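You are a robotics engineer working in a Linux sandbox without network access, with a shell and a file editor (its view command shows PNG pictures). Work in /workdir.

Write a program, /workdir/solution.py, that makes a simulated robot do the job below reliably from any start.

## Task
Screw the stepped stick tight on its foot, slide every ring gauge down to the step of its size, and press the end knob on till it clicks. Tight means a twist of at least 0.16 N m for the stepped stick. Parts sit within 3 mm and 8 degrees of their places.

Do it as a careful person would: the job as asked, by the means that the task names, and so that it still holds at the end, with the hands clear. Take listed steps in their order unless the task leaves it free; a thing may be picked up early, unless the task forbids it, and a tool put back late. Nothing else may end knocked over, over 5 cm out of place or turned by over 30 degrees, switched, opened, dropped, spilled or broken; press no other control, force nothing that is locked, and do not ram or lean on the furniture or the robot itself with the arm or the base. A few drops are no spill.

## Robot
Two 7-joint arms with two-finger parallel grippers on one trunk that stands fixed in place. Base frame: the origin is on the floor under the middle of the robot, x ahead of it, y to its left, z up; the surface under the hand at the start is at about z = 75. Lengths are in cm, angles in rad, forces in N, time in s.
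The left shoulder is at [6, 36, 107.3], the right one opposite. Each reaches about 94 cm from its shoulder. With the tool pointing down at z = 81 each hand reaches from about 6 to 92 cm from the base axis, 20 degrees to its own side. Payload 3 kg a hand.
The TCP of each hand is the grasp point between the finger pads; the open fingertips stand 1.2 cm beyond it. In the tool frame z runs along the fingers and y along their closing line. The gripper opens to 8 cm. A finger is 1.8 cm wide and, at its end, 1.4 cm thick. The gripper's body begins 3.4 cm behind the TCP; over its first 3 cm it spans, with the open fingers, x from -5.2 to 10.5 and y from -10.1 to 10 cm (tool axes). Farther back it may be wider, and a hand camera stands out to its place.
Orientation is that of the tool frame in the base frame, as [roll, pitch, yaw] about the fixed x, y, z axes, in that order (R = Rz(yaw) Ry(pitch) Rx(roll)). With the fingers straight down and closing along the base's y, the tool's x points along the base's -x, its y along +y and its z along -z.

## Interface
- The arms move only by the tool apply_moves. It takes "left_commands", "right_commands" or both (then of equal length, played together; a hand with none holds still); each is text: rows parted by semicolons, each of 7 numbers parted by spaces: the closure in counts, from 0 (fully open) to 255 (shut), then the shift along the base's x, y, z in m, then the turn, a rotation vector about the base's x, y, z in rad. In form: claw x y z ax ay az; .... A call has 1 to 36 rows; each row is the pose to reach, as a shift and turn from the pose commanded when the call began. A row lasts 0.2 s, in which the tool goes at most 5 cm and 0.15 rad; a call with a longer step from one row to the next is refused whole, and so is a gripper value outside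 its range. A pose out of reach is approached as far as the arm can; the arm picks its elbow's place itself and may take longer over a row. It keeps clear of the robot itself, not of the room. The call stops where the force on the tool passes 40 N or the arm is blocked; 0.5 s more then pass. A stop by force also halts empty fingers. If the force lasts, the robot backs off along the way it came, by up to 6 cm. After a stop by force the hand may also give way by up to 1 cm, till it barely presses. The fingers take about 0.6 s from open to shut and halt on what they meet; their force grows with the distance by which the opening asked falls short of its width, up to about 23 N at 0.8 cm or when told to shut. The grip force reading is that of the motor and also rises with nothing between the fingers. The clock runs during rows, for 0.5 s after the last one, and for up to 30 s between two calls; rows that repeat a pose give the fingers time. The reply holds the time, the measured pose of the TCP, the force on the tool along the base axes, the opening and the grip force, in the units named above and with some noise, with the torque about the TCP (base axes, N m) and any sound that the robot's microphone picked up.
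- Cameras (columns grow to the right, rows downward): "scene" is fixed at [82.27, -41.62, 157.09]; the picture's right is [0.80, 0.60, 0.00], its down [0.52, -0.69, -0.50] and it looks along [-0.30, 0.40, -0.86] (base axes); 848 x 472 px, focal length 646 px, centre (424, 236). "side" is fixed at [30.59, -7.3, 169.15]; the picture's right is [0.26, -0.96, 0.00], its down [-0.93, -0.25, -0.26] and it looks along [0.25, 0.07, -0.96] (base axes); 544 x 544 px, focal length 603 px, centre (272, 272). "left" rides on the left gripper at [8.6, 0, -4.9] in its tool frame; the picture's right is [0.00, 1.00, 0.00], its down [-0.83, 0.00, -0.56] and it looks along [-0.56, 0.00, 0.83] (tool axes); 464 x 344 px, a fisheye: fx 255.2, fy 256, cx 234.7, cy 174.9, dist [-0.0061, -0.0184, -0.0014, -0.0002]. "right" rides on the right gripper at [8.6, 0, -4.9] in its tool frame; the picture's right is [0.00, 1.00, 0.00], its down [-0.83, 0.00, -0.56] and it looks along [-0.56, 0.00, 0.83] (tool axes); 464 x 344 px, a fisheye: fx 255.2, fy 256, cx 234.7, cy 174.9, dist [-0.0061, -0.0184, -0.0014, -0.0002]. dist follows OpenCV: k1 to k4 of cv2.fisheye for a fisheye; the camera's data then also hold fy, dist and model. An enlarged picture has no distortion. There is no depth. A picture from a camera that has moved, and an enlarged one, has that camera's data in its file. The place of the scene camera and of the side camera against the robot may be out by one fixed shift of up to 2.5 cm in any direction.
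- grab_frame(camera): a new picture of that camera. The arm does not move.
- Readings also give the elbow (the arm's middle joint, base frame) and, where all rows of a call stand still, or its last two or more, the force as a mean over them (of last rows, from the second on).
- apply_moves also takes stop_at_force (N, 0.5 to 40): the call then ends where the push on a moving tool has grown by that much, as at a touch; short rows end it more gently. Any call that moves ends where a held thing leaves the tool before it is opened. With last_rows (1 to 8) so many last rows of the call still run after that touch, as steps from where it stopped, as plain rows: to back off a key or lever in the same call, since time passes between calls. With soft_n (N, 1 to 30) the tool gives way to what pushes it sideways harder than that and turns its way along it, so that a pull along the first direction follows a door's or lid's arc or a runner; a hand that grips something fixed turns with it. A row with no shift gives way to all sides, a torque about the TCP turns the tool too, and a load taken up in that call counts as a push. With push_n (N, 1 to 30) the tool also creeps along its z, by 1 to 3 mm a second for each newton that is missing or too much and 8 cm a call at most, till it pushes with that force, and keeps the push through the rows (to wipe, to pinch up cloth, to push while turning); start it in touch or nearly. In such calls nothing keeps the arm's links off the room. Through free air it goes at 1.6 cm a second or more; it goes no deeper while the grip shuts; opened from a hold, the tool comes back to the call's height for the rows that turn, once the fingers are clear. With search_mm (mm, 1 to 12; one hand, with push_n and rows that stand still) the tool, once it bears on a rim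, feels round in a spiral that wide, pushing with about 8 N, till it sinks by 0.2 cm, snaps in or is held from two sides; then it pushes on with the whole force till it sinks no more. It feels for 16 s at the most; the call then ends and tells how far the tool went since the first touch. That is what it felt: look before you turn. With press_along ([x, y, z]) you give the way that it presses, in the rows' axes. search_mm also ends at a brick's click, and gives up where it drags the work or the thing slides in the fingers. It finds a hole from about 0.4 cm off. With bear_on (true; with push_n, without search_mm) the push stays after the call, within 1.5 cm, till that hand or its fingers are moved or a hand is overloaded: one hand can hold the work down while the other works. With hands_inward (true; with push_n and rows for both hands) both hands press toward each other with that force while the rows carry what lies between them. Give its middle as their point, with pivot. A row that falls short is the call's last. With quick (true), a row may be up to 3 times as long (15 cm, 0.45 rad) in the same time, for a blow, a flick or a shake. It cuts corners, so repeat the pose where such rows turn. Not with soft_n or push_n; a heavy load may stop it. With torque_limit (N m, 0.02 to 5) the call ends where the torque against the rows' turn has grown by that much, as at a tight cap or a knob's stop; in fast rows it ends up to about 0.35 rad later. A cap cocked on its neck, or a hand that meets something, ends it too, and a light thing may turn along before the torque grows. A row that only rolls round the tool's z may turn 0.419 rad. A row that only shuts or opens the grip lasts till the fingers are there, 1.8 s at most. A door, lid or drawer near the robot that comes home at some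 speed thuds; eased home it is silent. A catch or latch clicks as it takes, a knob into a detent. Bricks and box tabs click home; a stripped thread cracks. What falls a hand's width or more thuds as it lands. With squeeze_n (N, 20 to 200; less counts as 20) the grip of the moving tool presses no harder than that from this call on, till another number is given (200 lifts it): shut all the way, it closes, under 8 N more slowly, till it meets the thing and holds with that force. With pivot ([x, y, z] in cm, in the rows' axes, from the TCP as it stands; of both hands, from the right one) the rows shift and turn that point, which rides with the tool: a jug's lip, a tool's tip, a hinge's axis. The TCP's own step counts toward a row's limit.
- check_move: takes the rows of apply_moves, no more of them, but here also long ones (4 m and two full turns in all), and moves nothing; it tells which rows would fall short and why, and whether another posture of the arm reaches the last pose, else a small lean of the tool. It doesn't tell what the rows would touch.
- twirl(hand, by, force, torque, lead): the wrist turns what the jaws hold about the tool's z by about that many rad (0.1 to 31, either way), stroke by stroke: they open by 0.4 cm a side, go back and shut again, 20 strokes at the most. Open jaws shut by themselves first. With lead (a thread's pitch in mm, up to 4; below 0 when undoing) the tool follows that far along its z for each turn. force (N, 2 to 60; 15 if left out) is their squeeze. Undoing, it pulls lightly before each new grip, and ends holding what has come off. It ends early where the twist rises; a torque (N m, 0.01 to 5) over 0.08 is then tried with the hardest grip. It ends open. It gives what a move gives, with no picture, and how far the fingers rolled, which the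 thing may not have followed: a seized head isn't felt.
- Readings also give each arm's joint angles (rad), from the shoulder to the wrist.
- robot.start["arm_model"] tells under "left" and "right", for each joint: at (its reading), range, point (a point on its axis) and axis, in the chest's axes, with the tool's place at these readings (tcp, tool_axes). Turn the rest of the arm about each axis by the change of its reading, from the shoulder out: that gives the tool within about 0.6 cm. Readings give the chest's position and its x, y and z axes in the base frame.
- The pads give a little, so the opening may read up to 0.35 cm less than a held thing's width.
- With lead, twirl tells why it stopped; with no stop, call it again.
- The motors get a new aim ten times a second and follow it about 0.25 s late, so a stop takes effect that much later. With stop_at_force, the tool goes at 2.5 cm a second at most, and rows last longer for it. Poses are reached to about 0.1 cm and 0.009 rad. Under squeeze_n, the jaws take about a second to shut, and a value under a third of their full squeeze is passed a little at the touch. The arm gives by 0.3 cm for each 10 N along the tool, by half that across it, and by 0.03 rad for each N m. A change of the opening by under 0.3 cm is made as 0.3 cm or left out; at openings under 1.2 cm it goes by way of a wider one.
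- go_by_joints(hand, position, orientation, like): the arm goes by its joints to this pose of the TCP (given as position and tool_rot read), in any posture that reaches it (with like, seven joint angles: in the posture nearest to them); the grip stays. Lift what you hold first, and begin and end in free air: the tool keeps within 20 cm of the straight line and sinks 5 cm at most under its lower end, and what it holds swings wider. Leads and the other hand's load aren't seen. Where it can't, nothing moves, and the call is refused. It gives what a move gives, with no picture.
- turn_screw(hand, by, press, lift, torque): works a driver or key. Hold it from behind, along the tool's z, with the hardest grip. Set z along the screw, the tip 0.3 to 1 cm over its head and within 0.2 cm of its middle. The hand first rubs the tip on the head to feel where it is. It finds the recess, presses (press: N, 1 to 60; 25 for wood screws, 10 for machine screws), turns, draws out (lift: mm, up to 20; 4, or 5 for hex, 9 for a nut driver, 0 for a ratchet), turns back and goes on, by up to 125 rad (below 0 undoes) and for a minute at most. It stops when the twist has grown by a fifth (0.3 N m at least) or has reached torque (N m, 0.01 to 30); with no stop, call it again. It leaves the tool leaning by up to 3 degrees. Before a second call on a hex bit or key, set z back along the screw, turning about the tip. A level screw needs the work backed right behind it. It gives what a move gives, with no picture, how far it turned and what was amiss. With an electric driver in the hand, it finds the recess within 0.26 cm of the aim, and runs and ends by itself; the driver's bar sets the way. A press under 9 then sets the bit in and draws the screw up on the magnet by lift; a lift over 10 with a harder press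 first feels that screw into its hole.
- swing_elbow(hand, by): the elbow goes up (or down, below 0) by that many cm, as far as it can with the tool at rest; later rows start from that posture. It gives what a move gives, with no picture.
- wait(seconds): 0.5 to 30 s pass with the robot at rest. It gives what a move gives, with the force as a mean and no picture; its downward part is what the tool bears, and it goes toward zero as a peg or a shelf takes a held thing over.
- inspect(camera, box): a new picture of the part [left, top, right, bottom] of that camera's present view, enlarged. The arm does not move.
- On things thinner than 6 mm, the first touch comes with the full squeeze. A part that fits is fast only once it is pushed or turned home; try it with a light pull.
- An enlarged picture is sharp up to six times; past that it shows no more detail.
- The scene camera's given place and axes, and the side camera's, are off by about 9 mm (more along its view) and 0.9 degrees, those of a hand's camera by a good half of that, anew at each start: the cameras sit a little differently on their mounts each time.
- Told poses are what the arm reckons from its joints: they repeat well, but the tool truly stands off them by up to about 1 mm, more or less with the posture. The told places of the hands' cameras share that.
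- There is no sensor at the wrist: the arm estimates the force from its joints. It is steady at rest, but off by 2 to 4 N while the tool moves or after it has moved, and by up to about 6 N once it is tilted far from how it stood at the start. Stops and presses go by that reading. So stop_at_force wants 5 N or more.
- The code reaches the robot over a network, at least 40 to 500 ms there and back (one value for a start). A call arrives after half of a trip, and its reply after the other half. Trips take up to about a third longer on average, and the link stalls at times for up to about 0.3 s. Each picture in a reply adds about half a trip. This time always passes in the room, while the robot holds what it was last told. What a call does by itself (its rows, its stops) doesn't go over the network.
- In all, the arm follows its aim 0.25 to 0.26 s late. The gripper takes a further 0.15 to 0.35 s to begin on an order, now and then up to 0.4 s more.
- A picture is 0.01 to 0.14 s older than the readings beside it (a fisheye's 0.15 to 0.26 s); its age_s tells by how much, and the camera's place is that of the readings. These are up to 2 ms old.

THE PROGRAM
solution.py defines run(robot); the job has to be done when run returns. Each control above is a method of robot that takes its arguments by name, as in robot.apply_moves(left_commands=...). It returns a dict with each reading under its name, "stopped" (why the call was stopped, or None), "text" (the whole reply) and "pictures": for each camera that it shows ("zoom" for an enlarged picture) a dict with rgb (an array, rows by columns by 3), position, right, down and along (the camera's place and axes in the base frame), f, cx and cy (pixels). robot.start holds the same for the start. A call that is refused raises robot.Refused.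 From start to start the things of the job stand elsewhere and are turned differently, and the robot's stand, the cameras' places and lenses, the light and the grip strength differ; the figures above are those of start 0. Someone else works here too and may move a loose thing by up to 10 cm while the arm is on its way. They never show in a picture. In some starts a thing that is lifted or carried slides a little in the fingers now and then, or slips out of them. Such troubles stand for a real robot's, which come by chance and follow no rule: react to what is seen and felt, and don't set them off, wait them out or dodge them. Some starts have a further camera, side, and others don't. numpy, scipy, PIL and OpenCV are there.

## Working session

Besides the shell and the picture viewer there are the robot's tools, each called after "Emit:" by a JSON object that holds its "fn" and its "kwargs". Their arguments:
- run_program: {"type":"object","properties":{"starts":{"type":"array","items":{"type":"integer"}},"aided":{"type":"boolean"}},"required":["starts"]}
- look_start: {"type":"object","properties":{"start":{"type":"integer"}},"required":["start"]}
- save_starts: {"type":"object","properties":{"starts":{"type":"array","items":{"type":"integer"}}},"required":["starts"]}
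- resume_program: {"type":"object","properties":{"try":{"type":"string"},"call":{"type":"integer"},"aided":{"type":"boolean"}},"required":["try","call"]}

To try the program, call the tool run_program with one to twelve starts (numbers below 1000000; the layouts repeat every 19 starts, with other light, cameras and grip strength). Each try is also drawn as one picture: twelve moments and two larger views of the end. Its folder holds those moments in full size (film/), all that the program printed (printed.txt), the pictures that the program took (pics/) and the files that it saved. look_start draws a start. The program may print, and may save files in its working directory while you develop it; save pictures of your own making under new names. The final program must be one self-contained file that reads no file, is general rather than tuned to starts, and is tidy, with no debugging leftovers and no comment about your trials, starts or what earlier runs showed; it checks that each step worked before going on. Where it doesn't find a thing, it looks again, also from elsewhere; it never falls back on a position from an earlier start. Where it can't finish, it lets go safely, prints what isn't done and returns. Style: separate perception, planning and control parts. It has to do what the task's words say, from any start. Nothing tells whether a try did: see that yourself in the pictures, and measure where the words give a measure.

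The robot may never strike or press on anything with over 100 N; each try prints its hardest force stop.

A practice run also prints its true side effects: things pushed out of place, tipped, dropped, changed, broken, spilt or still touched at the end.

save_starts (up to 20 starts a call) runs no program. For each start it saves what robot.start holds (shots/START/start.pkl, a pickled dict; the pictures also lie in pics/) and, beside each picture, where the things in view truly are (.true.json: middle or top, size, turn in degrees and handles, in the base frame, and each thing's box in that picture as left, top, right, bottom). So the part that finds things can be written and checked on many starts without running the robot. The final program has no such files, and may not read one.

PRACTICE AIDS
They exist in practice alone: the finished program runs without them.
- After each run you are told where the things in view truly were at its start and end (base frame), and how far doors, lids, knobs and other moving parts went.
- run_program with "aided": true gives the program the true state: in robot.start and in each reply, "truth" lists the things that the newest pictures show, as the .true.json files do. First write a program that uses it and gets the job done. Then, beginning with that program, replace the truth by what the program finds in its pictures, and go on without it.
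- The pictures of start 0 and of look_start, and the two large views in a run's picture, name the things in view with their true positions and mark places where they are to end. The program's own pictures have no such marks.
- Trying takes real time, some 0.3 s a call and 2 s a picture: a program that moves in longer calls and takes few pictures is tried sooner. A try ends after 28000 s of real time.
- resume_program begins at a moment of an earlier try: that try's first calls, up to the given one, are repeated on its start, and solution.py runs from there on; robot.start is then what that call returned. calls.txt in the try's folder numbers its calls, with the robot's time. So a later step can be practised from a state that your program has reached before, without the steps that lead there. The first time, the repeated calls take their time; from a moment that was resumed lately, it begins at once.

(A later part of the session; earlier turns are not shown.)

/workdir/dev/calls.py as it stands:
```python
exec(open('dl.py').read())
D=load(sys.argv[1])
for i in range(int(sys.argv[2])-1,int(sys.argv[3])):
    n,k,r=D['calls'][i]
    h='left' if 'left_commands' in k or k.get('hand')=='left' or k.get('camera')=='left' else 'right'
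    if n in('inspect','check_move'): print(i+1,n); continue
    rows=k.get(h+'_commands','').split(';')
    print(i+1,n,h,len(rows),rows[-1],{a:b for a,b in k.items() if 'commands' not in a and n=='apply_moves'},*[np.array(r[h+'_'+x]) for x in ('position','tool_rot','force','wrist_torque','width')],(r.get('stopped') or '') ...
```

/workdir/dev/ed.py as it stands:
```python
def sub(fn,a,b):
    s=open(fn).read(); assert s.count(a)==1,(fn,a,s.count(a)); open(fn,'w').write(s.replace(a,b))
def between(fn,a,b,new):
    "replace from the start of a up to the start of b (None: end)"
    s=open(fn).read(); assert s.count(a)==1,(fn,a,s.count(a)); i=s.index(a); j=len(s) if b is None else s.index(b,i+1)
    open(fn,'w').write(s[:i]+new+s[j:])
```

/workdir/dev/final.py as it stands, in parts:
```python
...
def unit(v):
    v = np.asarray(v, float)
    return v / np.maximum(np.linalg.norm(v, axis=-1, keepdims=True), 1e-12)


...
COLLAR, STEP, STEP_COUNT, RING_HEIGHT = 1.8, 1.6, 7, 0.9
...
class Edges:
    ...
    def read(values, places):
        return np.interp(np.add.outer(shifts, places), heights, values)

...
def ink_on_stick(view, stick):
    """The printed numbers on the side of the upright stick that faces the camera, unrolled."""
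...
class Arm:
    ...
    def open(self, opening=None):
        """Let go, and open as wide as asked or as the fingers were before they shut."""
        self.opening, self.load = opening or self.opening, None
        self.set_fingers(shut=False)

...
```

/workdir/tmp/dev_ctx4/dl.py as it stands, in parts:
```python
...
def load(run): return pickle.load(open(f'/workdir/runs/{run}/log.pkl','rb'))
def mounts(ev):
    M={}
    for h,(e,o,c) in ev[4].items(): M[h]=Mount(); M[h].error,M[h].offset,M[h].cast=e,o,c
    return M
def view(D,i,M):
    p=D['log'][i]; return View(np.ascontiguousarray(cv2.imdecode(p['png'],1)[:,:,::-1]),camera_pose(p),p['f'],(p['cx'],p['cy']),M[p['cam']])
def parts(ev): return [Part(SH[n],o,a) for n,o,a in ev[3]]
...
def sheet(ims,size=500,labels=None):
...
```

```bash
cd /workdir/dev; python3 calls.py 038_start54 203 230 | cut -c1-230; echo; python3 calls.py 038_start54 287 303 | cut -c1-230; echo;  python3 calls.py 038_start55 157 180 | cut -c1-230; grep -n "def plan_tightening" -A42 p7_plan.py; grep -n "COLLAR" *.py | grep "^p"
```

```text
203 check_move
204 apply_moves left 20 128 -0.22221 0.22993 0.23980 0.24420 0.28964 1.38250 {} [ 42.07  36.   118.  ] [ 3.14 -0.   -3.14] [ 1.1 -0.6 -0.7] [0.03 0.13 0.22] 4.02 
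205 go_by_joints left 1  {} [ 42.07  36.01 118.01] [ 3.14 -0.   -3.14] [ 0.2 -1.5  2.3] [0.29 0.05 0.19] 4.02 
206 check_move
207 apply_moves right 31 0 0.20250 0.37166 -0.21352 -0.77871 -0.37807 2.57227 {} [62.22  1.2  96.59] [-2.72 -0.47 -0.55] [-1.2 -1.2  0.2] [ 0.05 -0.3   0.04] 7.96 
208 apply_moves right 7 0 0.02923 0.05235 -0.03052 -0.21210 -0.14301 0.29504 {} [65.13  6.4  93.55] [-2.89 -0.69 -0.17] [-1.5 -1.2  0.1] [ 0.43 -0.41  0.04] 7.96 
209 apply_moves right 3 96 0.00000 0.00000 0.00000 0.00000 0.00000 0.00000 {} [65.13  6.4  93.55] [-2.89 -0.69 -0.17] [-1.6 -1.2  0.1] [ 0.42 -0.41  0.05] 4.95 
210 apply_moves right 36 96 0.00012 0.00033 -0.13914 -0.00328 0.00368 0.00585 {'stop_at_force': 7} [65.18  6.39 79.62] [-2.89 -0.69 -0.16] [-0.2 -1.5 -0.1] [ 0.09 -0.2  -0.05] 4.95 
211 apply_moves right 7 96 -0.00037 0.00045 -0.00982 -0.00262 0.00365 -0.00135 {'stop_at_force': 7} [65.14  6.5  78.66] [-2.9  -0.68 -0.15] [-1.4 -1.1  0.4] [ 0.2  -0.17  0.11] 4.95 
212 apply_moves right 2 96 0.00003 -0.00065 -0.00022 0.00333 -0.00843 -0.00205 {} [65.09  6.38 78.63] [-2.89 -0.69 -0.16] [-1.2 -0.1 -1. ] [ 0.23 -0.29 -0.07] 4.95 
213 wait right 1  {} [65.09  6.39 78.64] [-2.89 -0.69 -0.16] [-1.1 -0.2 -0.9] [ 0.23 -0.29 -0.06] 4.95 
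214 inspect
215 apply_moves right 3 255 0.00000 0.00000 0.00000 0.00000 0.00000 0.00000 {} [65.07  6.4  78.65] [-2.9  -0.69 -0.16] [ 0.1  2.4 -0.4] [ 0.08 -0.34 -0.24] 3.47 
216 apply_moves right 21 255 0.00067 0.00271 -0.00012 0.00576 0.00007 -0.86669 {} [65.33  6.45 78.78] [-2.9  -0.69 -1.01] [ 1.8 -5.1  3.6] [-0.13 -0.17  0.5 ] 3.51 
217 apply_moves right 3 96 0.00000 0.00000 0.00000 0.00000 0.00000 0.00000 {} [65.36  6.44 78.81] [-2.91 -0.69 -1.  ] [-0.9 -1.5 -1.7] [ 0.01 -0.29 -0.11] 4.95 
218 apply_moves right 22 96 -0.00217 -0.00005 -0.00172 0.01211 -0.00032 0.85341 {} [64.95  6.56 78.51] [-2.88 -0.68 -0.18] [-1.3 -3.4  0.6] [ 0.17 -0.32 -0.03] 4.99 
219 apply_moves right 2 96 0.00193 -0.00125 0.00128 -0.01137 -0.00597 0.01602 {} [65.2   6.52 78.59] [-2.88 -0.69 -0.16] [-0.3 -0.6 -0.9] [ 0.09 -0.27 -0.09] 4.95 
220 wait right 1  {} [65.2   6.5  78.58] [-2.88 -0.69 -0.16] [-0.2 -0.4  0. ] [ 0.08 -0.28 -0.08] 4.95 
221 inspect
222 apply_moves right 3 255 0.00000 0.00000 0.00000 0.00000 0.00000 0.00000 {} [65.24  6.37 78.59] [-2.9  -0.69 -0.15] [ 1.2 -4.1  0.5] [-0.31 -0.33  0.35] 3.55 
223 apply_moves right 21 255 -0.00103 0.00301 0.00048 0.00881 0.00180 -0.87941 {} [65.28  6.49 78.72] [-2.89 -0.69 -1.03] [ 5.1 -7.5  1.1] [-0.19 -0.23  0.33] 3.55 
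224 apply_moves right 3 96 0.00000 0.00000 0.00000 0.00000 0.00000 0.00000 {} [65.3   6.48 78.74] [-2.89 -0.69 -1.03] [ 0.1 -1.5 -2. ] [ 0.15 -0.32 -0.03] 5.03 
225 apply_moves right 22 96 -0.00157 -0.00045 -0.00102 -0.00087 0.00456 0.86865 {} [64.78  6.71 78.62] [-2.88 -0.67 -0.17] [-4.4 -2.8  3.9] [ 0.05 -0.32  0.07] 5.03 
226 apply_moves right 2 96 0.00363 -0.00275 0.00018 -0.00954 -0.00937 0.00791 {} [65.29  6.54 78.55] [-2.89 -0.69 -0.16] [-1.1 -1.6 -0.6] [ 0.14 -0.26 -0.02] 5.03 
227 wait right 1  {} [65.29  6.54 78.55] [-2.89 -0.69 -0.16] [-1.3 -1.6 -0.5] [ 0.14 -0.26 -0.02] 5.03 
228 inspect
229 apply_moves right 3 255 0.00000 0.00000 0.00000 0.00000 0.00000 0.00000 {} [65.25  6.12 78.41] [-2.91 -0.69 -0.15] [ 2.3 -4.6 -1.8] [-0.11 -0.17  0.33] 4.1 
230 wait right 1  {} [65.25  6.12 78.41] [-2.91 -0.69 -0.15] [ 1.2 -5.4 -1.2] [ 0.01 -0.27  0.37] 4.1 

287 check_move
288 apply_moves left 26 128 0.04956 -0.04346 -0.00522 1.14033 0.29824 -1.50524 {} [65.45  6.28 93.56] [-2.88 -0.68  0.71] [ 1.2 -3.2 -1. ] [ 0.26 -0.01  0.64] 4.02 
289 apply_moves left 3 96 0.00000 0.00000 0.00000 0.00000 0.00000 0.00000 {} [65.45  6.28 93.56] [-2.88 -0.68  0.71] [ 1.2 -3.1 -0.9] [ 0.24 -0.01  0.62] 4.99 
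290 apply_moves left 36 96 0.00015 0.00069 -0.13924 -0.00221 -0.00680 -0.00018 {'stop_at_force': 7} [65.46  6.4  79.61] [-2.89 -0.69  0.71] [ 1.7 -2.1 -1.2] [ 0.31 -0.07  0.61] 4.99 
291 apply_moves left 7 96 0.00006 -0.00046 -0.00972 -0.00273 0.00185 -0.00079 {'stop_at_force': 7} [65.48  6.35 78.6 ] [-2.9  -0.68  0.72] [-0.2 -2.9 -0.2] [0.25 0.01 0.39] 4.99 
292 apply_moves left 2 96 -0.00014 0.00004 0.00038 0.00728 -0.00137 -0.00138 {} [65.48  6.32 78.69] [-2.89 -0.68  0.71] [-0.4 -0.1 -1.1] [0.22 0.03 0.29] 4.99 
293 wait right 1  {} [ 41.98 -36.03 117.99] [ 3.14  0.   -3.14] [-0.4 -0.4 -0.4] [ 0.02 -0.14 -0.24] 4.95 
294 inspect
295 apply_moves left 3 255 0.00000 0.00000 0.00000 0.00000 0.00000 0.00000 {} [65.52  6.3  78.7 ] [-2.9  -0.69  0.72] [ 2.8 -2.5 -2. ] [ 0.29 -0.14  0.48] 3.43 
296 apply_moves left 21 255 -0.00239 0.00201 -0.00062 0.00564 0.00614 -0.87612 {} [65.48  6.35 78.81] [-2.9  -0.69 -0.14] [ 6.3 -5.1 -0.7] [-0.48 -0.4   0.69] 3.43 
297 apply_moves left 3 96 0.00000 0.00000 0.00000 0.00000 0.00000 0.00000 {} [65.49  6.35 78.82] [-2.9  -0.69 -0.14] [ 0.4 -0.6 -2.9] [-0.04 -0.2   0.32] 5.03 
298 apply_moves left 22 96 -0.00024 0.00004 -0.00182 0.00401 0.01429 0.86019 {} [65.14  6.37 78.64] [-2.88 -0.67  0.69] [-1.9 -5.3  4.5] [-0.1  -0.02  0.3 ] 5.03 
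299 apply_moves left 2 96 0.00326 -0.00016 -0.00002 0.00239 -0.01868 0.01772 {} [65.56  6.59 78.36] [-2.89 -0.69  0.71] [-1.7 -2.9  0.3] [ 0.29 -0.07  0.35] 5.03 
300 wait right 1  {} [ 41.98 -36.03 117.99] [ 3.14  0.   -3.14] [-0.2 -0.9 -1.6] [ 0.06 -0.16 -0.31] 4.95 
301 inspect
302 apply_moves left 3 255 0.00000 0.00000 0.00000 0.00000 0.00000 0.00000 {} [65.86  6.29 78.33] [-2.91 -0.69  0.72] [12.2 -8.1 -8.1] [ 0.12 -0.27  0.52] 4.1 
303 wait right 1  {} [ 42.   -36.02 117.98] [ 3.14  0.   -3.14] [-0.5 -0.9 -1.3] [ 0.01 -0.11 -0.26] 4.95 

157 check_move
158 apply_moves left 24 128 0.00939 -0.06623 -0.00512 1.08821 -0.30621 -1.19960 {} [70.35 -3.84 93.48] [-2.9  -0.68  0.36] [0.9 2.9 0.3] [-0.12 -0.05  0.08] 4.02 
159 apply_moves left 3 96 0.00000 0.00000 0.00000 0.00000 0.00000 0.00000 {} [70.34 -3.84 93.48] [-2.9  -0.68  0.36] [0.9 2.9 0.3] [-0.11 -0.05  0.1 ] 4.99 
160 apply_moves left 36 96 0.00046 -0.00012 -0.13846 0.00163 -0.00022 0.00101 {'stop_at_force': 7} [70.45 -3.87 79.71] [-2.9  -0.68  0.36] [1.2 2.8 0.7] [-0.15 -0.04  0.05] 4.99 
161 apply_moves left 8 96 -0.00061 0.00017 -0.01072 0.00167 -0.00023 0.00104 {'stop_at_force': 7} [70.33 -3.85 78.56] [-2.9  -0.68  0.36] [0.5 3.  0.8] [-0.19  0.01  0.  ] 4.99 
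162 apply_moves left 2 96 0.00059 -0.00003 0.00078 0.00167 -0.00023 0.00104 {} [70.42 -3.89 78.67] [-2.9  -0.68  0.36] [0.3 3.7 0.3] [-0.18  0.07 -0.09] 4.99 
163 wait right 1  {} [ 41.96 -35.99 117.98] [-3.14  0.   -3.14] [2.  1.2 0.1] [-0.11  0.12  0.06] 3.98 
164 inspect
165 apply_moves left 3 255 0.00000 0.00000 0.00000 0.00000 0.00000 0.00000 {} [70.38 -3.84 78.69] [-2.9  -0.68  0.37] [-0.3  4.4  0.7] [-0.28  0.14 -0.04] 3.43 
166 apply_moves left 21 255 -0.00113 0.00189 -0.00052 0.00627 -0.00127 -0.87484 {} [70.29 -3.73 78.78] [-2.9  -0.69 -0.51] [2.5 2.2 4.5] [-0.29  0.19 -0.15] 3.47 
167 apply_moves left 3 96 0.00000 0.00000 0.00000 0.00000 0.00000 0.00000 {} [70.28 -3.72 78.79] [-2.91 -0.69 -0.51] [1.  2.7 0.5] [-0.03  0.22 -0.11] 4.99 
168 apply_moves left 22 96 0.00109 -0.00133 -0.00152 0.01228 0.00448 0.88426 {} [70.41 -3.79 78.44] [-2.87 -0.68  0.36] [2.1 2.4 1.4] [-0.3   0.04 -0.04] 4.99 
169 apply_moves left 2 96 -0.00021 -0.00063 0.00198 -0.01766 -0.01288 -0.00920 {} [70.37 -3.86 78.65] [-2.9  -0.68  0.37] [1.2 2.8 0.9] [-0.24 -0.06 -0.14] 4.99 
170 wait right 1  {} [ 41.95 -35.99 117.98] [-3.14  0.   -3.14] [ 0.  -0.6 -1. ] [ 0.03 -0.11  0.05] 3.98 
171 inspect
172 apply_moves left 3 255 0.00000 0.00000 0.00000 0.00000 0.00000 0.00000 {} [70.37 -3.9  78.66] [-2.9  -0.68  0.37] [-0.8  1.3  1.1] [-0.39 -0.14 -0.23] 3.55 
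173 apply_moves left 21 255 -0.00103 0.00249 -0.00022 0.00793 -0.00036 -0.86957 {} [70.44 -3.84 78.88] [-2.9  -0.69 -0.5 ] [ 4.5 -3.7  2.7] [-0.42  0.2  -0.38] 3.51 
174 apply_moves left 3 96 0.00000 0.00000 0.00000 0.00000 0.00000 0.00000 {} [70.47 -3.83 78.9 ] [-2.9  -0.69 -0.51] [1.  3.1 1.5] [-0.11  0.14 -0.35] 4.99 
175 apply_moves left 22 96 -0.00081 -0.00023 -0.00262 0.00559 0.01222 0.87458 {} [70.06 -3.82 78.44] [-2.89 -0.67  0.36] [-0.3 -0.6  1.1] [-0.37  0.06 -0.27] 5.03 
176 apply_moves left 2 96 0.00329 -0.00033 0.00198 0.00014 -0.01152 -0.00135 {} [70.55 -3.62 78.59] [-2.88 -0.68  0.37] [0.  1.6 0.4] [-0.19  0.06 -0.1 ] 4.99 
177 wait right 1  {} [ 41.96 -35.99 117.98] [-3.14  0.   -3.14] [ 0.  -1.4 -2. ] [ 0.16 -0.03  0.09] 3.98 
178 inspect
179 apply_moves left 3 255 0.00000 0.00000 0.00000 0.00000 0.00000 0.00000 {} [70.76 -3.98 78.48] [-2.9  -0.69  0.37] [12.6 -8.8 -6. ] [-0.35 -0.09  0.05] 4.1 
180 wait right 1  {} [ 42.   -35.99 117.94] [-3.14  0.   -3.14] [ 0.3 -1.5 -1.5] [0.15 0.   0.06] 3.98 
329:def plan_tightening(scene, arms):
330-    """Strokes that turn the collar clockwise, each as an arm and its poses, the best first."""
331-    poses = [on_collar(scene.foot, heading) for heading in HEADINGS]
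332-    places, rotations = stacked(poses)
333-    relief = scene.relief(STICK)
334-    blocked = places[:, 2] < np.maximum(relief.lowest(places, rotations, HAND_BODY, 0.8) + 0.1,
335-                                        relief.lowest(places, rotations, finger_points(COLLAR_OPENING), 0.2) + 0.1)
336-    plans = []
337-    for arm in arms:
338-        cost = np.where(blocked, np.inf, strain(arm, places, rotations) + 0.3 * off_easy_heading(arm, HEADINGS))
339-        for count, shortness in ((6, 0.0), (4, 1.5)):
340-            worst = np.max([np.roll(cost, back) for back in range(count)], axis=0) + shortness
341-            plans += [(worst[k], arm, [on_collar(scene.foot, HEADINGS[k] - np.radians(2.5 * n))
342-                                       for n in range(4 * count - 3)]) for k in by_cost(worst, 3)]
343-    return [plan[1:] for plan in sorted(plans, key=lambda plan: plan[0])]
p2_parts.py:43:COLLAR, STEP, STEP_COUNT, RING_HEIGHT = 1.8, 1.6, 7, 0.9
p2_parts.py:55:    profile = [(0, 1.62), (0.08, 1.7), (COLLAR - 0.08, 1.7), (COLLAR, 1.62), (COLLAR, 1.165)]
p2_parts.py:57:        top, radius = COLLAR + STEP * (k + 1), 1.165 - 0.1 * k
p2_parts.py:70:               grip=(0.0, RING_HEIGHT), seat=COLLAR + STEP * k)
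p5_fit.py:146:    shoulders = COLLAR + STEP * np.arange(1, STEP_COUNT + 1)
p6_find.py:168:                   for radius, leeway, height in ((1.6, 0.0, COLLAR), (0.7, 0.8, 13.4)))
p6_scene.py:126:    heights = COLLAR + np.add.outer(STEP * np.arange(4), np.arange(0.3, STEP - 0.15, 0.03))
p7_plan.py:319:COLLAR_OPENING = 5.0
p7_plan.py:335:                                        relief.lowest(places, rotations, finger_points(COLLAR_OPENING), 0.2) + 0.1)
p9_job.py:352:        arm.open(COLLAR_OPENING)
```

```bash
cd /workdir/dev; cat p2_parts.py; grep -h "fingers shut to" ../runs/0[23]*/printed.txt | sort | uniq -c;  grep -l "fingers shut to 4" ../runs/0[23]*/printed.txt; grep -c has_turned ../runs/03*/printed.txt
```

```text
# ======================================================================================================
# What is known of the parts and the gripper
# ======================================================================================================

class Shape:
    """A turned shape, given by its profile as (height, radius) from its lower end.

    bore is the radius of a hole right through, grip the stretch of heights that the pads are to take,
    and seat the height on the stick at which its lower end belongs."""

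    def __init__(self, name, profile, bore=0.0, grip=None, seat=None):
        self.name, self.bore, self.grip, self.seat = name, bore, grip, seat
        self.profile = np.array(profile, float)
        self.slabs = np.array([(a[0], b[0], a[1], b[1]) for a, b in zip(profile, profile[1:]) if b[0] > a[0]])
        self.length = self.profile[-1, 0]
        self.radius = self.profile[:, 1].max()
        self.surface = self.points_apart(0.13)
        self.sparse_surface = self.points_apart(0.6)

    def radius_at(self, height):
        return float(np.interp(height, *self.profile.T))

    def height_at(self, radii):
        """How high the shape reaches at these distances from its axis."""
        heights = np.linspace(self.length, 0, 300)
        reach = np.maximum.accumulate(np.interp(heights, *self.profile.T))
        return np.append(heights, 0.0)[np.searchsorted(reach, radii)]

    def points_apart(self, spacing):
        corners = np.vstack([(0, self.bore), self.profile, (self.length, self.bore)])
        line = np.vstack([np.linspace(a, b, int(np.linalg.norm(b - a) / spacing) + 2)[1:]
                          for a, b in zip(corners, corners[1:])])
        return np.vstack([circle(radius, int(6.3 * radius / spacing) + 3) + UP * z for z, radius in line])


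def circle(radius, count):
    angle = np.linspace(0, 2 * np.pi, count, endpoint=False)
    return radius * np.stack([np.cos(angle), np.sin(angle), 0 * angle], axis=1)


TABLE = 75.0
COLLAR, STEP, STEP_COUNT, RING_HEIGHT = 1.8, 1.6, 7, 0.9
BOSS_TOP, STUD_TOP, THREAD_PITCH_MM = 1.6, 2.7, 1.25
BOARD_TOP, PEG_RADIUS = 1.0, 0.45
LEAFLET_TOP, LEAFLET_SLOPE = 27.0, 1.38

# The two wooden boards: their sides, the top of their pegs, and where pegs may stand whichever way round they lie.
BOARDS = [((16, 16), 1.6, [(x, y) for x in (-5.5, 0, 5.5) for y in (-5.5, 0, 5.5) if x or y]
           + [(-2.75, 0), (2.75, 0), (0, -2.75), (0, 2.75)]),
          ((8, 14), 2.0, [(0, -3.5), (0, 3.5)])]


def stick_profile():
    profile = [(0, 1.62), (0.08, 1.7), (COLLAR - 0.08, 1.7), (COLLAR, 1.62), (COLLAR, 1.165)]
    for k in range(STEP_COUNT):
        top, radius = COLLAR + STEP * (k + 1), 1.165 - 0.1 * k
        profile += [(top - 0.1, radius), (top, radius - 0.1)]
    return profile + [(13.0, 0.35), (13.8, 0.35), (13.9, 0.25)]


FOOT = Shape("foot", [(0, 4.8), (0.65, 4.8), (0.8, 4.65), (0.8, 2.1), (BOSS_TOP - 0.1, 2.1), (BOSS_TOP, 2.0),
                      (BOSS_TOP, 0.4), (STUD_TOP, 0.4)])
STICK = Shape("stepped stick", stick_profile(), grip=(12.05, 12.75), seat=0.0)
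STICK_BALANCE = (3.9, 4.9)
KNOB = Shape("end knob", [(0, 0.95), (1.45, 0.95), (1.57, 0.92), (1.68, 0.82), (1.77, 0.67), (1.84, 0.48), (1.9, 0.1)],
             grip=(0.8, 1.45), seat=13.05)
KNOB_GROOVE = 0.9
RINGS = [Shape(f"{colour} ring gauge", [(0, 1.47 - 0.1 * k), (RING_HEIGHT, 1.47 - 0.1 * k)], bore=1.2 - 0.1 * k,
               grip=(0.0, RING_HEIGHT), seat=COLLAR + STEP * k)
         for k, colour in enumerate(["blue", "orange", "green", "purple", "yellow", "red", "teal"])]
LOOSE = [STICK, *RINGS, KNOB]


def hull_points(sections, spacing):
    """Points on the skin of a body whose sections are rectangles (z, x from, x to, y from, y to)."""
    sections = np.array(sections, float)
    layers = np.vstack([np.linspace(a, b, int(np.abs(b - a).max() / spacing) + 2)
                        for a, b in zip(sections, sections[1:])])
    points = []
    for k, (z, x0, x1, y0, y1) in enumerate(layers):
        xs, ys = (np.linspace(a, b, 2 * int(abs(b - a) / spacing / 2 + 0.9) + 1) for a, b in ((x0, x1), (y0, y1)))
        points += [(x, y, z) for x in xs for y in ys if k == 0 or x in (x0, x1) or y in (y0, y1)]
    return np.unique(np.array(points), axis=0)


HAND_BODY = np.vstack([
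    hull_points([(-3.4, -1.3, 1.3, -10, 10), (-4.7, -1.9, 1.9, -10, 10), (-8, -2.6, 2.6, -10, 10),
                 (-10, -3.1, 3.1, -10, 10)], 1.0),                                          # housing
    hull_points([(-3.8, -5.2, -2.8, -1.8, 1.8), (-7.6, -5.2, -2.8, -1.8, 1.8)], 0.7),       # box at its back
    hull_points([(-3.3, 8.6, 9.3, -1.5, 1.5), (-5.3, 6.8, 10.6, -1.5, 1.5), (-7.3, 8, 8.8, -1.5, 1.5)], 0.7),
    hull_points([(-6.5, 7.4, 8.6, -0.6, 0.6), (-10.2, 2.0, 3.2, -0.6, 0.6)], 0.6),          # camera and its stalk
    *(circle(5.5, 30) - UP * depth for depth in np.arange(11.0, 28.0, 1.5))])               # wrist

# The radii of balls around the forearm, evenly spaced from the elbow to the wrist.
FOREARM = np.array([10.5, 8.5, 7.0, 6.0, 6.0, 6.0, 6.0, 5.5, 5.5])


@functools.lru_cache(maxsize=None)
def finger_points(opening, shut_to=None):
    """Points on both fingers at an opening, and on the way they go when they shut to a narrower one."""
    inner, outer = (shut_to or opening) / 2, opening / 2
    one = hull_points([(1.2, -0.7, 0.7, inner, outer + 1.4), (1.0, -0.9, 0.9, inner, outer + 1.4),
                       (-0.6, -0.9, 0.9, inner, outer + 1.5), (-2.0, -1.0, 1.0, inner + 1.0, outer + 2.6),
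                       (-3.4, -1.0, 1.0, inner + 1.0, outer + 2.6)], 0.45)
    return np.vstack([one, one * (1, -1, 1)])


def on_pads(points):
    """Which points (tool frame) lie well within the pads, seen along the closing line."""
    x, z = np.abs(points[..., 0]), np.abs(points[..., 2] - 0.3)
    return (x < 0.78) & (z < 0.78) & (x + z < 1.4)
      1 Setback: the fingers shut to 0.0 cm instead of 2.7 cm.
      1 Setback: the fingers shut to 4.0 cm instead of 3.4 cm.
      4 Setback: the fingers shut to 4.1 cm instead of 3.0 to 3.7 cm.
../runs/023_start19/printed.txt
../runs/038_start54/printed.txt
../runs/038_start55/printed.txt
../runs/030_start37/printed.txt:2
../runs/030_start38/printed.txt:2
../runs/030_start49/printed.txt:3
../runs/030_start53/printed.txt:2
../runs/031_start37/printed.txt:2
../runs/031_start42/printed.txt:2
../runs/031_start43/printed.txt:2
../runs/031_start45/printed.txt:0
../runs/032_start45/printed.txt:2
../runs/032_start46/printed.txt:1
../runs/032_start47/printed.txt:2
../runs/032_start50/printed.txt:2
../runs/033_start45/printed.txt:0
../runs/034_start45/printed.txt:0
../runs/035_start45/printed.txt:0
../runs/036_start45/printed.txt:0
../runs/037_start45/printed.txt:0
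../runs/038_start51/printed.txt:2
../runs/038_start52/printed.txt:2
../runs/038_start54/printed.txt:4
../runs/038_start55/printed.txt:5
```

```bash
cd /workdir/dev; sed -n 95,160p p6_scene.py; sed -n 312,330p p7_plan.py; cat dl.py; grep -h has_turned ../runs/0[23]*/printed.txt | awk '{print $5,$6}' | sort | uniq -c
```

```text
    return shift if share > 0.15 and np.linalg.norm(shift) < 0.35 else np.zeros(3)


def stick_on_foot(view, scene):
    """How far over its place a side view shows the stick standing on the foot; or None."""
    place = scene.place_of(STICK)
    stick, share = best_of(fit_part(rough, [view], CLOSE_IN[1:4], (0, 0, 0.4, 0.05, 0.05))
                           for rough in (place, replace(place, origin=place.at(0.5))))
    return stick.origin[2] - place.origin[2] if share > least_share(STICK) else None


def facing(part, view, angles):
    """Level directions at these angles from the one that leads from an upright part to the camera."""
    return turn(np.outer(angles, UP)) @ unit((view.pose.p - part.origin) * (1, 1, 0))


def find_on_stick(view, shape, stick):
    """A ring or the knob fitted to a side view of the upright stick that it may be on, and how well it fits."""
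    heights = np.arange(shape.seat - 0.8, STICK.length + 1.0, 0.05)
    skin = stick.at(heights[:, None, None]) + shape.radius * facing(stick, view, np.linspace(-0.9, 0.9, 13))
    like = looks_dark(view) if shape is KNOB else has_tint_of(view, shape)
    lower_edge = np.concatenate([np.full(6, -0.5 / 6), np.full(14, 1 / 14)])
    score = np.correlate(sample(like, view.project(skin)).mean(axis=1), lower_edge)
    rough, lean = Part(shape, stick.at(heights[score.argmax() + 6]), UP), 0.1 if shape.bore else 0.0
    if score.max() < 0.3:
        return rough, 0.0
    return fit_part(rough, [view], CLOSE_IN[1:5], (0.05, 0.05, 0.4, lean, lean), [stick])


def ink_on_stick(view, stick):
    """The printed numbers on the side of the upright stick that faces the camera, unrolled."""
    heights = COLLAR + np.add.outer(STEP * np.arange(4), np.arange(0.3, STEP - 0.15, 0.03))
    radii = np.interp(heights, *STICK.profile.T)[..., None, None]
    pixels = view.project(stick.at(heights[..., None, None]) + radii * facing(stick, view, np.linspace(-1.1, 1.1, 90)))
    light = np.log(sample(lightness(view), pixels) + 0.05)
    ink = np.clip(ndimage.grey_closing(light, (1, 13, 13)) - light - 0.15, 0, 0.5) * view.inside(pixels)
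    return ndimage.gaussian_filter(ink, (0, 3, 2))


def has_turned(before, after, stick):
    """Whether the numbers on the stick have moved between two views from the same place."""
    first, second = (ink_on_stick(view, stick).ravel() for view in (before, after))
    return unit(first) @ unit(second) < 0.75
        places[:, 2] = relief.lowest(places, rotations, hand_cloud(opening, held), 0.6) + 0.05
        cost = (10 * (places[:, 2] - places[:, 2].min()) + 0.3 * np.abs(wrap(HEADINGS - heading))
                + strain(arm, places, rotations))
        plans += [Pose(places[k], rotations[k]) for k in by_cost(cost, 3) if places[k, 2] < places[:, 2].min() + 0.3]
    return plans


COLLAR_OPENING = 5.0


def on_collar(foot, heading):
    """The tool pose that takes the collar with the pads' corners, leaned so that the camera passes the stick."""
    axes = turn(np.radians(11) * level(heading)) @ tool_axes(heading, np.radians(40))
    to_corner = axes @ [-np.sin(np.radians(40)), 0.0, np.cos(np.radians(40))]
    return Pose(foot.at(BOSS_TOP + 1.4) - 0.65 * to_corner - 0.25 * level(heading), axes)


def plan_tightening(scene, arms):
    """Strokes that turn the collar clockwise, each as an arm and its poses, the best first."""
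import os; os.environ['OMP_NUM_THREADS']=os.environ['OPENBLAS_NUM_THREADS']='1'
import pickle,glob,sys,time
exec(''.join(open('/workdir/dev/'+f).read() for f in sorted(glob.glob('p[0-8]_*.py',root_dir='/workdir/dev'))))
np.set_printoptions(precision=2,suppress=True,linewidth=220); cv2.setNumThreads(1)
SH={s.name:s for s in [FOOT,*LOOSE]}
def load(run): return pickle.load(open(f'/workdir/runs/{run}/log.pkl','rb'))
def mounts(ev):
    M={}
    for h,(e,o,c) in ev[4].items(): M[h]=Mount(); M[h].error,M[h].offset,M[h].cast=e,o,c
    return M
def view(D,i,M):
    p=D['log'][i]; return View(np.ascontiguousarray(cv2.imdecode(p['png'],1)[:,:,::-1]),camera_pose(p),p['f'],(p['cx'],p['cy']),M[p['cam']])
def parts(ev): return [Part(SH[n],o,a) for n,o,a in ev[3]]
def truth(D,i): return {t['name']:t for t in D['log'][i]['truth'] or []}
def draw(view,part,im=None,col=(0,255,0),r=8):
    im=np.ascontiguousarray(np.clip(view.rgb[:,:,::-1],0,255).astype(np.uint8)) if im is None else im
    pts,_=expected_edges(part,view.pose.p)
    for u in view.project(pts):
        if abs(u).max()<3000: cv2.circle(im,(int(round(u[0]*16)),int(round(u[1]*16))),r,col,-1,cv2.LINE_AA,4)
    return im
def sheet(ims,size=500,labels=None):
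    out=[]
    for k,im in enumerate(ims):
        s=size/max(im.shape[:2]); im=cv2.resize(im,None,fx=s,fy=s,interpolation=cv2.INTER_AREA if s<1 else cv2.INTER_LINEAR)
        c=np.zeros((size,size,3),np.uint8); c[:im.shape[0],:im.shape[1]]=im
        if labels: cv2.putText(c,str(labels[k]),(4,14),0,0.5,(0,255,255),1)
        out.append(c)
    n=max(1,1500//size)
    while len(out)%n and len(out)>n: out.append(np.zeros_like(out[0]))
    cv2.imwrite('/workdir/tmp/sheet.png',np.vstack([np.hstack(out[k:k+n]) for k in range(0,len(out),n)]))
      1 (np.False_, 0.75)
      1 (np.False_, 0.77)
      1 (np.False_, 0.78)
      1 (np.False_, 0.79)
      1 (np.False_, 0.8)
      1 (np.False_, 0.81)
      1 (np.False_, 0.84)
      2 (np.False_, 0.86)
      2 (np.False_, 0.88)
      1 (np.False_, 0.89)
      1 (np.False_, 0.9)
      2 (np.False_, 0.93)
      4 (np.False_, 0.95)
      2 (np.False_, 0.97)
      2 (np.False_, 0.98)
      3 (np.False_, 0.99)
      1 (np.True_, 0.25)
      2 (np.True_, 0.37)
      2 (np.True_, 0.39)
      1 (np.True_, 0.4)
      1 (np.True_, 0.43)
      1 (np.True_, 0.44)
      1 (np.True_, 0.45)
      1 (np.True_, 0.46)
      1 (np.True_, 0.47)
      2 (np.True_, 0.48)
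      1 (np.True_, 0.49)
      2 (np.True_, 0.51)
      1 (np.True_, 0.53)
      1 (np.True_, 0.54)
      1 (np.True_, 0.56)
      2 (np.True_, 0.58)
      1 (np.True_, 0.64)
      1 (np.True_, 0.65)
      1 (np.True_, 0.66)
      3 (np.True_, 0.67)
      2 (np.True_, 0.68)
      1 (np.True_, 0.7)
      1 (np.True_, 0.71)
      1 (np.True_, 0.75)
```

```bash
cd /workdir/dev; cat > h1.py <<'E'
exec(open('dl.py').read())
ims=[];lab=[]
for run,idx in (('038_start54',[64,65,66,102,103,139,140]),('038_start55',[55,56,57,92,93])):
    D=load(run)
    for i in idx:
        p=D['log'][i]; ims.append(cv2.imdecode(p['png'],1)); lab.append('%s %d %s'%(run[-2:],i,p['tag'][:8]))
sheet(ims,370,lab)
E
python3 h1.py; ls ../runs/038_start54; grep -i -n "turn\|screw\|thread" ../runs/038_start54/*.txt | grep -v printed | head
```

```text
calls.txt
film
film.png
log.pkl
pics
printed.txt
solution.py
```

View /workdir/tmp/sheet.png

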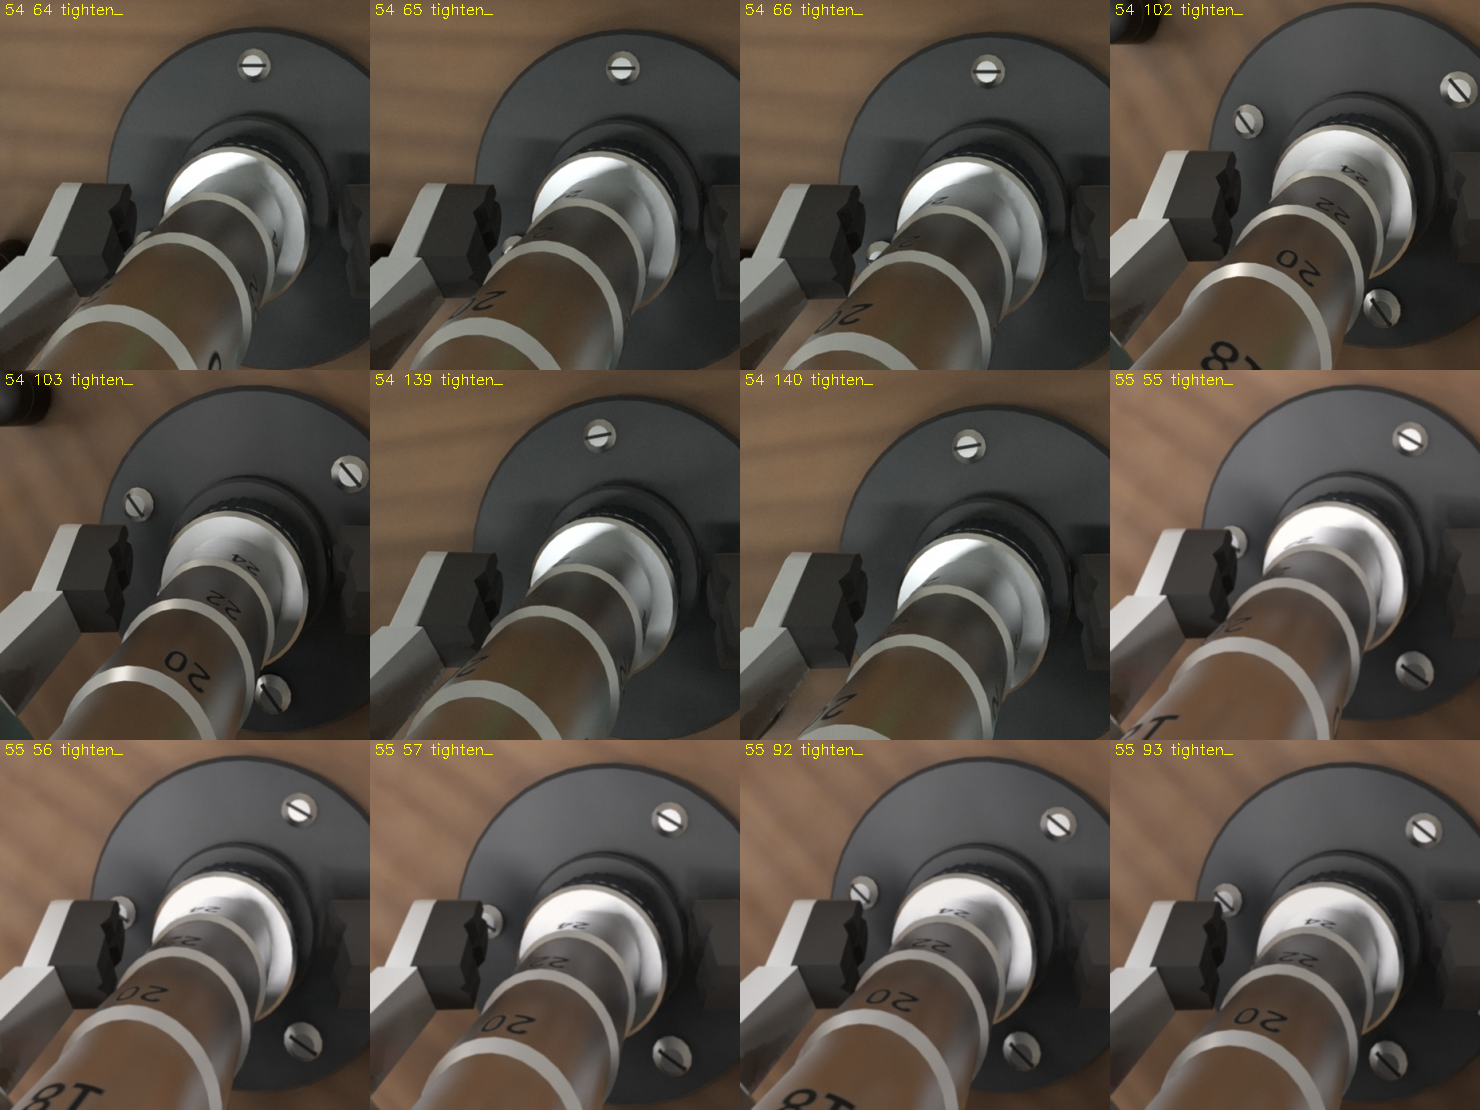

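```bash
cd /workdir/dev; cat > h2.py <<'E'
exec(open('dl.py').read())
rows=[]
for f in sorted(glob.glob('/workdir/runs/0[23]*/log.pkl')):
    run=f.split('/')[-2]
    try: D=load(run)
    except Exception as e: continue
    for ev in D.get('ev',[]):
        if ev[0]!='has_turned' or len(ev)<5: continue
        try:
            M=mounts(ev); i=ev[1]-1; st=parts(ev)[0]
            a,b=ink_on_stick(view(D,i-1,M),st),ink_on_stick(view(D,i,M),st)
        except Exception as e: print(run,e); continue
        first=D['log'][i-2]['tag']!=D['log'][i]['tag']
        c0=unit(a.ravel())@unit(b.ravel())
        def cc(dz,da,zero):
            x=a[:,4:-4,6:-6]; y=np.roll(b,(dz,da),(1,2))[:,4:-4,6:-6]
            if zero: x=x-x.mean(2,keepdims=True); y=y-y.mean(2,keepdims=True)
            return unit(x.ravel())@unit(y.ravel())
        best=max((cc(dz,da,0),dz,da) for dz in range(-4,5) for da in range(-6,7))
        bz=max((cc(dz,da,1),dz,da) for dz in range(-4,5) for da in range(-6,7))
        rows.append((first,run,i,c0,best,bz,a,b))
for r in sorted(rows,key=lambda r:(r[0],r[5][0])): print(r[0],r[1],r[2],'%.2f'%r[3],'%.2f %d %d'%r[4],'  %.2f %d %d'%r[5])
pickle.dump(rows,open('/workdir/tmp/ink.pkl','wb'))
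E
python3 h2.py
```

```text
False 038_start55 57 0.37 0.46 -2 3   0.45 -2 3
False 032_start45 59 0.79 0.85 1 1   0.84 1 1
False 027_start20 59 0.69 0.89 -2 3   0.85 -3 4
False 032_start47 62 0.81 0.91 -2 -2   0.89 -3 -2
False 027_start30 139 0.90 0.94 -1 0   0.91 -1 0
False 038_start55 130 0.78 0.94 -2 3   0.93 -2 3
False 029_start21 59 0.86 0.95 0 2   0.94 0 2
False 038_start52 64 0.93 0.96 1 0   0.94 1 0
False 031_start37 58 0.88 0.96 -2 1   0.95 -2 1
False 030_start49 134 0.75 0.95 -1 1   0.95 -1 1
False 038_start54 66 0.68 0.96 2 0   0.95 2 0
False 029_start30 97 0.89 0.96 1 -1   0.95 1 -1
False 027_start20 60 0.95 0.97 1 0   0.96 1 0
False 027_start22 62 0.88 0.97 -2 0   0.96 -2 0
False 029_start34 97 0.95 0.97 1 -1   0.96 1 -1
False 023_start4 60 0.81 0.97 3 0   0.96 3 0
False 030_start37 144 0.86 0.97 2 -1   0.96 2 -1
False 030_start53 57 0.83 0.97 -1 -1   0.97 -1 -1
False 032_start50 62 0.95 0.97 -1 -1   0.97 -1 -1
False 031_start43 57 0.97 0.98 -1 1   0.97 -1 1
False 030_start38 61 0.93 0.97 -1 -1   0.97 -1 -1
False 038_start51 62 0.95 0.98 1 0   0.98 1 0
False 029_start29 101 0.98 0.98 0 0   0.98 0 0
False 024_start25 110 0.98 0.99 1 0   0.98 1 0
False 031_start42 60 0.99 0.99 0 0   0.99 0 0
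False 024_start21 95 0.99 1.00 0 0   1.00 0 0
True 030_start38 60 0.44 0.11 4 -6   -0.01 4 6
True 029_start21 58 0.25 0.34 -3 6   0.25 -3 6
True 029_start30 96 0.39 0.37 4 1   0.26 4 1
True 027_start30 138 0.39 0.41 -4 2   0.28 -4 2
True 031_start43 56 0.46 0.46 0 6   0.31 -1 6
True 032_start45 58 0.65 0.40 -3 -1   0.37 -3 -1
True 023_start19 59 0.38 0.47 0 6   0.38 0 6
True 024_start21 94 0.44 0.58 -4 6   0.39 -4 6
True 038_start51 61 0.51 0.58 0 6   0.41 0 6
True 032_start50 61 0.48 0.54 0 6   0.41 0 6
True 038_start54 65 0.53 0.48 1 6   0.43 2 6
True 029_start29 100 0.47 0.61 -4 6   0.43 -4 6
True 030_start53 56 0.38 0.46 2 2   0.43 2 2
True 031_start42 59 0.48 0.60 -4 3   0.47 -4 3
True 029_start34 96 0.51 0.62 -3 6   0.48 -4 6
True 030_start37 143 0.59 0.55 -3 6   0.49 -3 6
True 038_start52 63 0.68 0.65 0 6   0.50 0 6
True 024_start25 109 0.64 0.63 -3 6   0.53 -4 6
True 027_start20 58 0.56 0.65 0 6   0.53 -1 6
True 030_start49 133 0.43 0.64 1 -1   0.56 1 -1
True 023_start4 59 0.48 0.70 -3 6   0.57 -3 6
True 031_start37 57 0.58 0.71 0 6   0.59 0 6
True 038_start55 56 0.67 0.66 -1 1   0.61 -2 1
True 027_start22 61 0.65 0.71 3 2   0.64 3 2
True 038_start55 93 0.67 0.69 -2 3   0.67 -2 3
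True 032_start46 57 0.77 0.72 -1 1   0.68 0 1
True 038_start54 103 0.71 0.75 0 2   0.74 0 2
True 032_start47 61 0.68 0.82 0 6   0.74 0 6
True 038_start54 140 0.77 0.80 -1 0   0.77 -1 0
True 038_start55 129 0.54 0.91 1 -4   0.90 1 -4
True 023_start19 96 0.97 0.98 0 0   0.98 0 0
True 030_start49 280 0.99 0.99 0 0   0.99 0 0
```

```bash
cd /workdir/dev; cat > h3.py <<'E'
exec(open('dl.py').read())
rows=pickle.load(open('/workdir/tmp/ink.pkl','rb'))
want=[('038_start55',57),('038_start55',93),('038_start54',103),('038_start54',140),('038_start55',129),('032_start46',57),('032_start47',61),('032_start45',59)]
out=[]
for r in rows:
    if (r[1],r[2]) in want:
        im=np.hstack([np.vstack(list(x[::-1])) for x in (r[6],r[7])]); im=cv2.resize(np.clip(im*900,0,255).astype(np.uint8),None,fx=2,fy=2)
        im=cv2.cvtColor(im,cv2.COLOR_GRAY2BGR); im[:,180]=(0,0,255); im[:,0]=(0,255,0); cv2.putText(im,'%s %d'%(r[1],r[2]),(4,14),0,0.5,(0,255,255),1); out.append(im)
cv2.imwrite('/workdir/tmp/sheet.png',np.vstack([np.hstack(out[:4]),np.hstack(out[4:])]))
E
python3 h3.py
```

```text
(no output)
```

View /workdir/tmp/sheet.png

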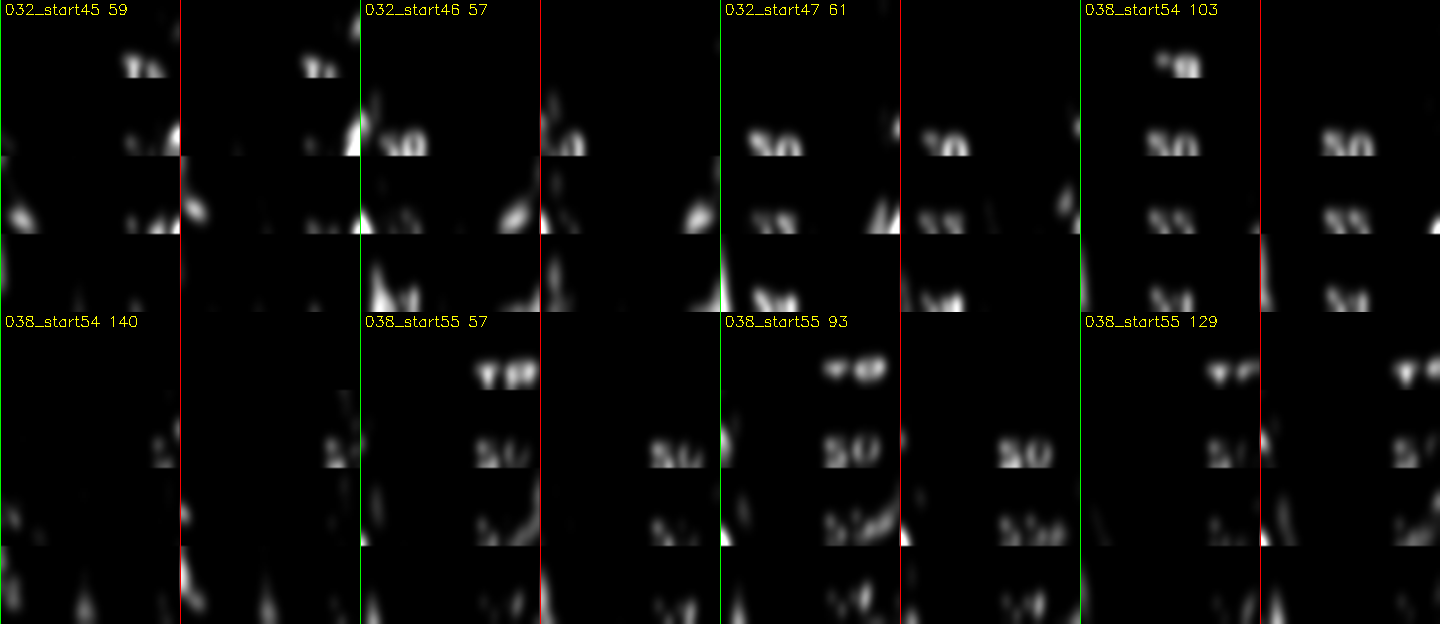

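```bash
cd /workdir/dev; python3 - <<'E'
from ed import *
sub('p6_scene.py','STEP * np.arange(4), np.arange(0.3, STEP - 0.15, 0.03))','STEP * np.arange(3), np.arange(0.2, STEP - 0.15, 0.03))')
between('p6_scene.py','def has_turned','@@END@@','') if 0 else None
s=open('p6_scene.py').read()
i=s.index('def has_turned')
print(repr(s[i:]))
E
sed -i 's/range(-6,7))$/range(-4,5))/; s/,6:-6\]/,4:-4]/g' h2.py; python3 h2.py
```

```text
'def has_turned(before, after, stick):\n    """Whether the numbers on the stick have moved between two views from the same place."""\n    first, second = (ink_on_stick(view, stick).ravel() for view in (before, after))\n    return unit(first) @ unit(second) < 0.75\n'
False 027_start20 59 0.68 0.79 -4 2   0.71 -4 2
False 038_start55 57 0.54 0.79 -2 2   0.74 -2 2
False 032_start45 59 0.83 0.83 3 1   0.82 3 1
False 032_start47 62 0.81 0.87 -3 -2   0.83 -3 -2
False 027_start22 62 0.80 0.90 -3 0   0.86 -2 0
False 038_start55 130 0.80 0.89 -2 2   0.87 -2 2
False 038_start54 66 0.66 0.90 3 0   0.88 3 0
False 027_start30 139 0.90 0.92 -1 0   0.90 -1 0
False 027_start20 60 0.93 0.94 2 1   0.91 2 1
False 030_start38 61 0.95 0.93 -1 0   0.91 -1 0
False 031_start37 58 0.87 0.94 -2 1   0.91 -2 1
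False 029_start21 59 0.86 0.93 -1 2   0.91 0 2
False 030_start49 134 0.75 0.94 -1 1   0.92 -1 1
False 030_start37 144 0.81 0.94 3 -1   0.93 3 -1
False 029_start30 97 0.90 0.95 1 -1   0.93 1 -1
False 030_start53 57 0.77 0.94 -2 -1   0.93 -2 -1
False 023_start4 60 0.81 0.96 3 0   0.95 3 0
False 029_start34 97 0.94 0.96 1 -1   0.95 1 -1
False 038_start51 62 0.92 0.97 1 1   0.95 1 1
False 038_start52 64 0.92 0.98 2 0   0.97 2 0
False 029_start29 101 0.98 0.98 0 0   0.97 0 0
False 024_start25 110 0.98 0.99 1 0   0.98 1 0
False 031_start43 57 0.97 0.99 -1 1   0.98 -1 1
False 031_start42 60 0.99 0.99 0 0   0.99 0 0
False 032_start50 62 0.97 0.99 -1 -1   0.99 -1 -1
False 024_start21 95 0.99 1.00 0 0   0.99 0 0
True 023_start19 59 0.23 0.24 1 4   0.13 0 4
True 029_start21 58 0.25 0.30 -2 4   0.17 -3 4
True 030_start38 60 0.70 0.31 -4 3   0.24 4 4
True 027_start30 138 0.39 0.40 -4 2   0.26 -4 2
True 029_start30 96 0.38 0.39 2 0   0.26 4 0
True 031_start43 56 0.52 0.51 -1 4   0.33 -2 4
True 029_start29 100 0.45 0.54 -3 4   0.34 -4 4
True 024_start21 94 0.44 0.54 -4 4   0.35 -4 4
True 038_start54 65 0.54 0.42 -1 4   0.35 0 4
True 029_start34 96 0.51 0.57 -2 4   0.39 -3 4
True 032_start50 61 0.57 0.57 -1 4   0.40 -2 4
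True 038_start51 61 0.56 0.58 1 4   0.42 0 4
True 031_start37 57 0.57 0.61 -1 4   0.42 -1 4
True 023_start4 59 0.49 0.60 -3 4   0.43 -4 4
True 038_start52 63 0.75 0.64 0 2   0.46 1 2
True 027_start20 58 0.65 0.60 0 -2   0.47 0 -2
True 031_start42 59 0.48 0.60 -4 3   0.48 -4 3
True 030_start37 143 0.54 0.58 -3 4   0.50 -3 4
True 024_start25 109 0.65 0.62 -2 4   0.51 -3 4
True 030_start49 133 0.44 0.64 1 -1   0.56 1 -1
True 038_start55 129 0.39 0.67 1 -3   0.61 1 -3
True 032_start45 58 0.76 0.63 -3 -1   0.61 -3 -1
True 038_start55 56 0.73 0.67 -1 0   0.62 -1 0
True 032_start46 57 0.78 0.73 -1 1   0.69 0 1
True 032_start47 61 0.69 0.79 0 4   0.71 0 4
True 030_start53 56 0.51 0.77 2 1   0.74 2 1
True 038_start54 140 0.78 0.81 0 0   0.78 0 0
True 027_start22 61 0.70 0.81 4 2   0.78 4 2
True 038_start55 93 0.78 0.87 -2 2   0.82 -2 2
True 038_start54 103 0.88 0.97 0 2   0.96 0 2
True 023_start19 96 0.97 0.98 0 0   0.98 0 0
True 030_start49 280 0.99 0.99 0 0   0.98 0 0
```

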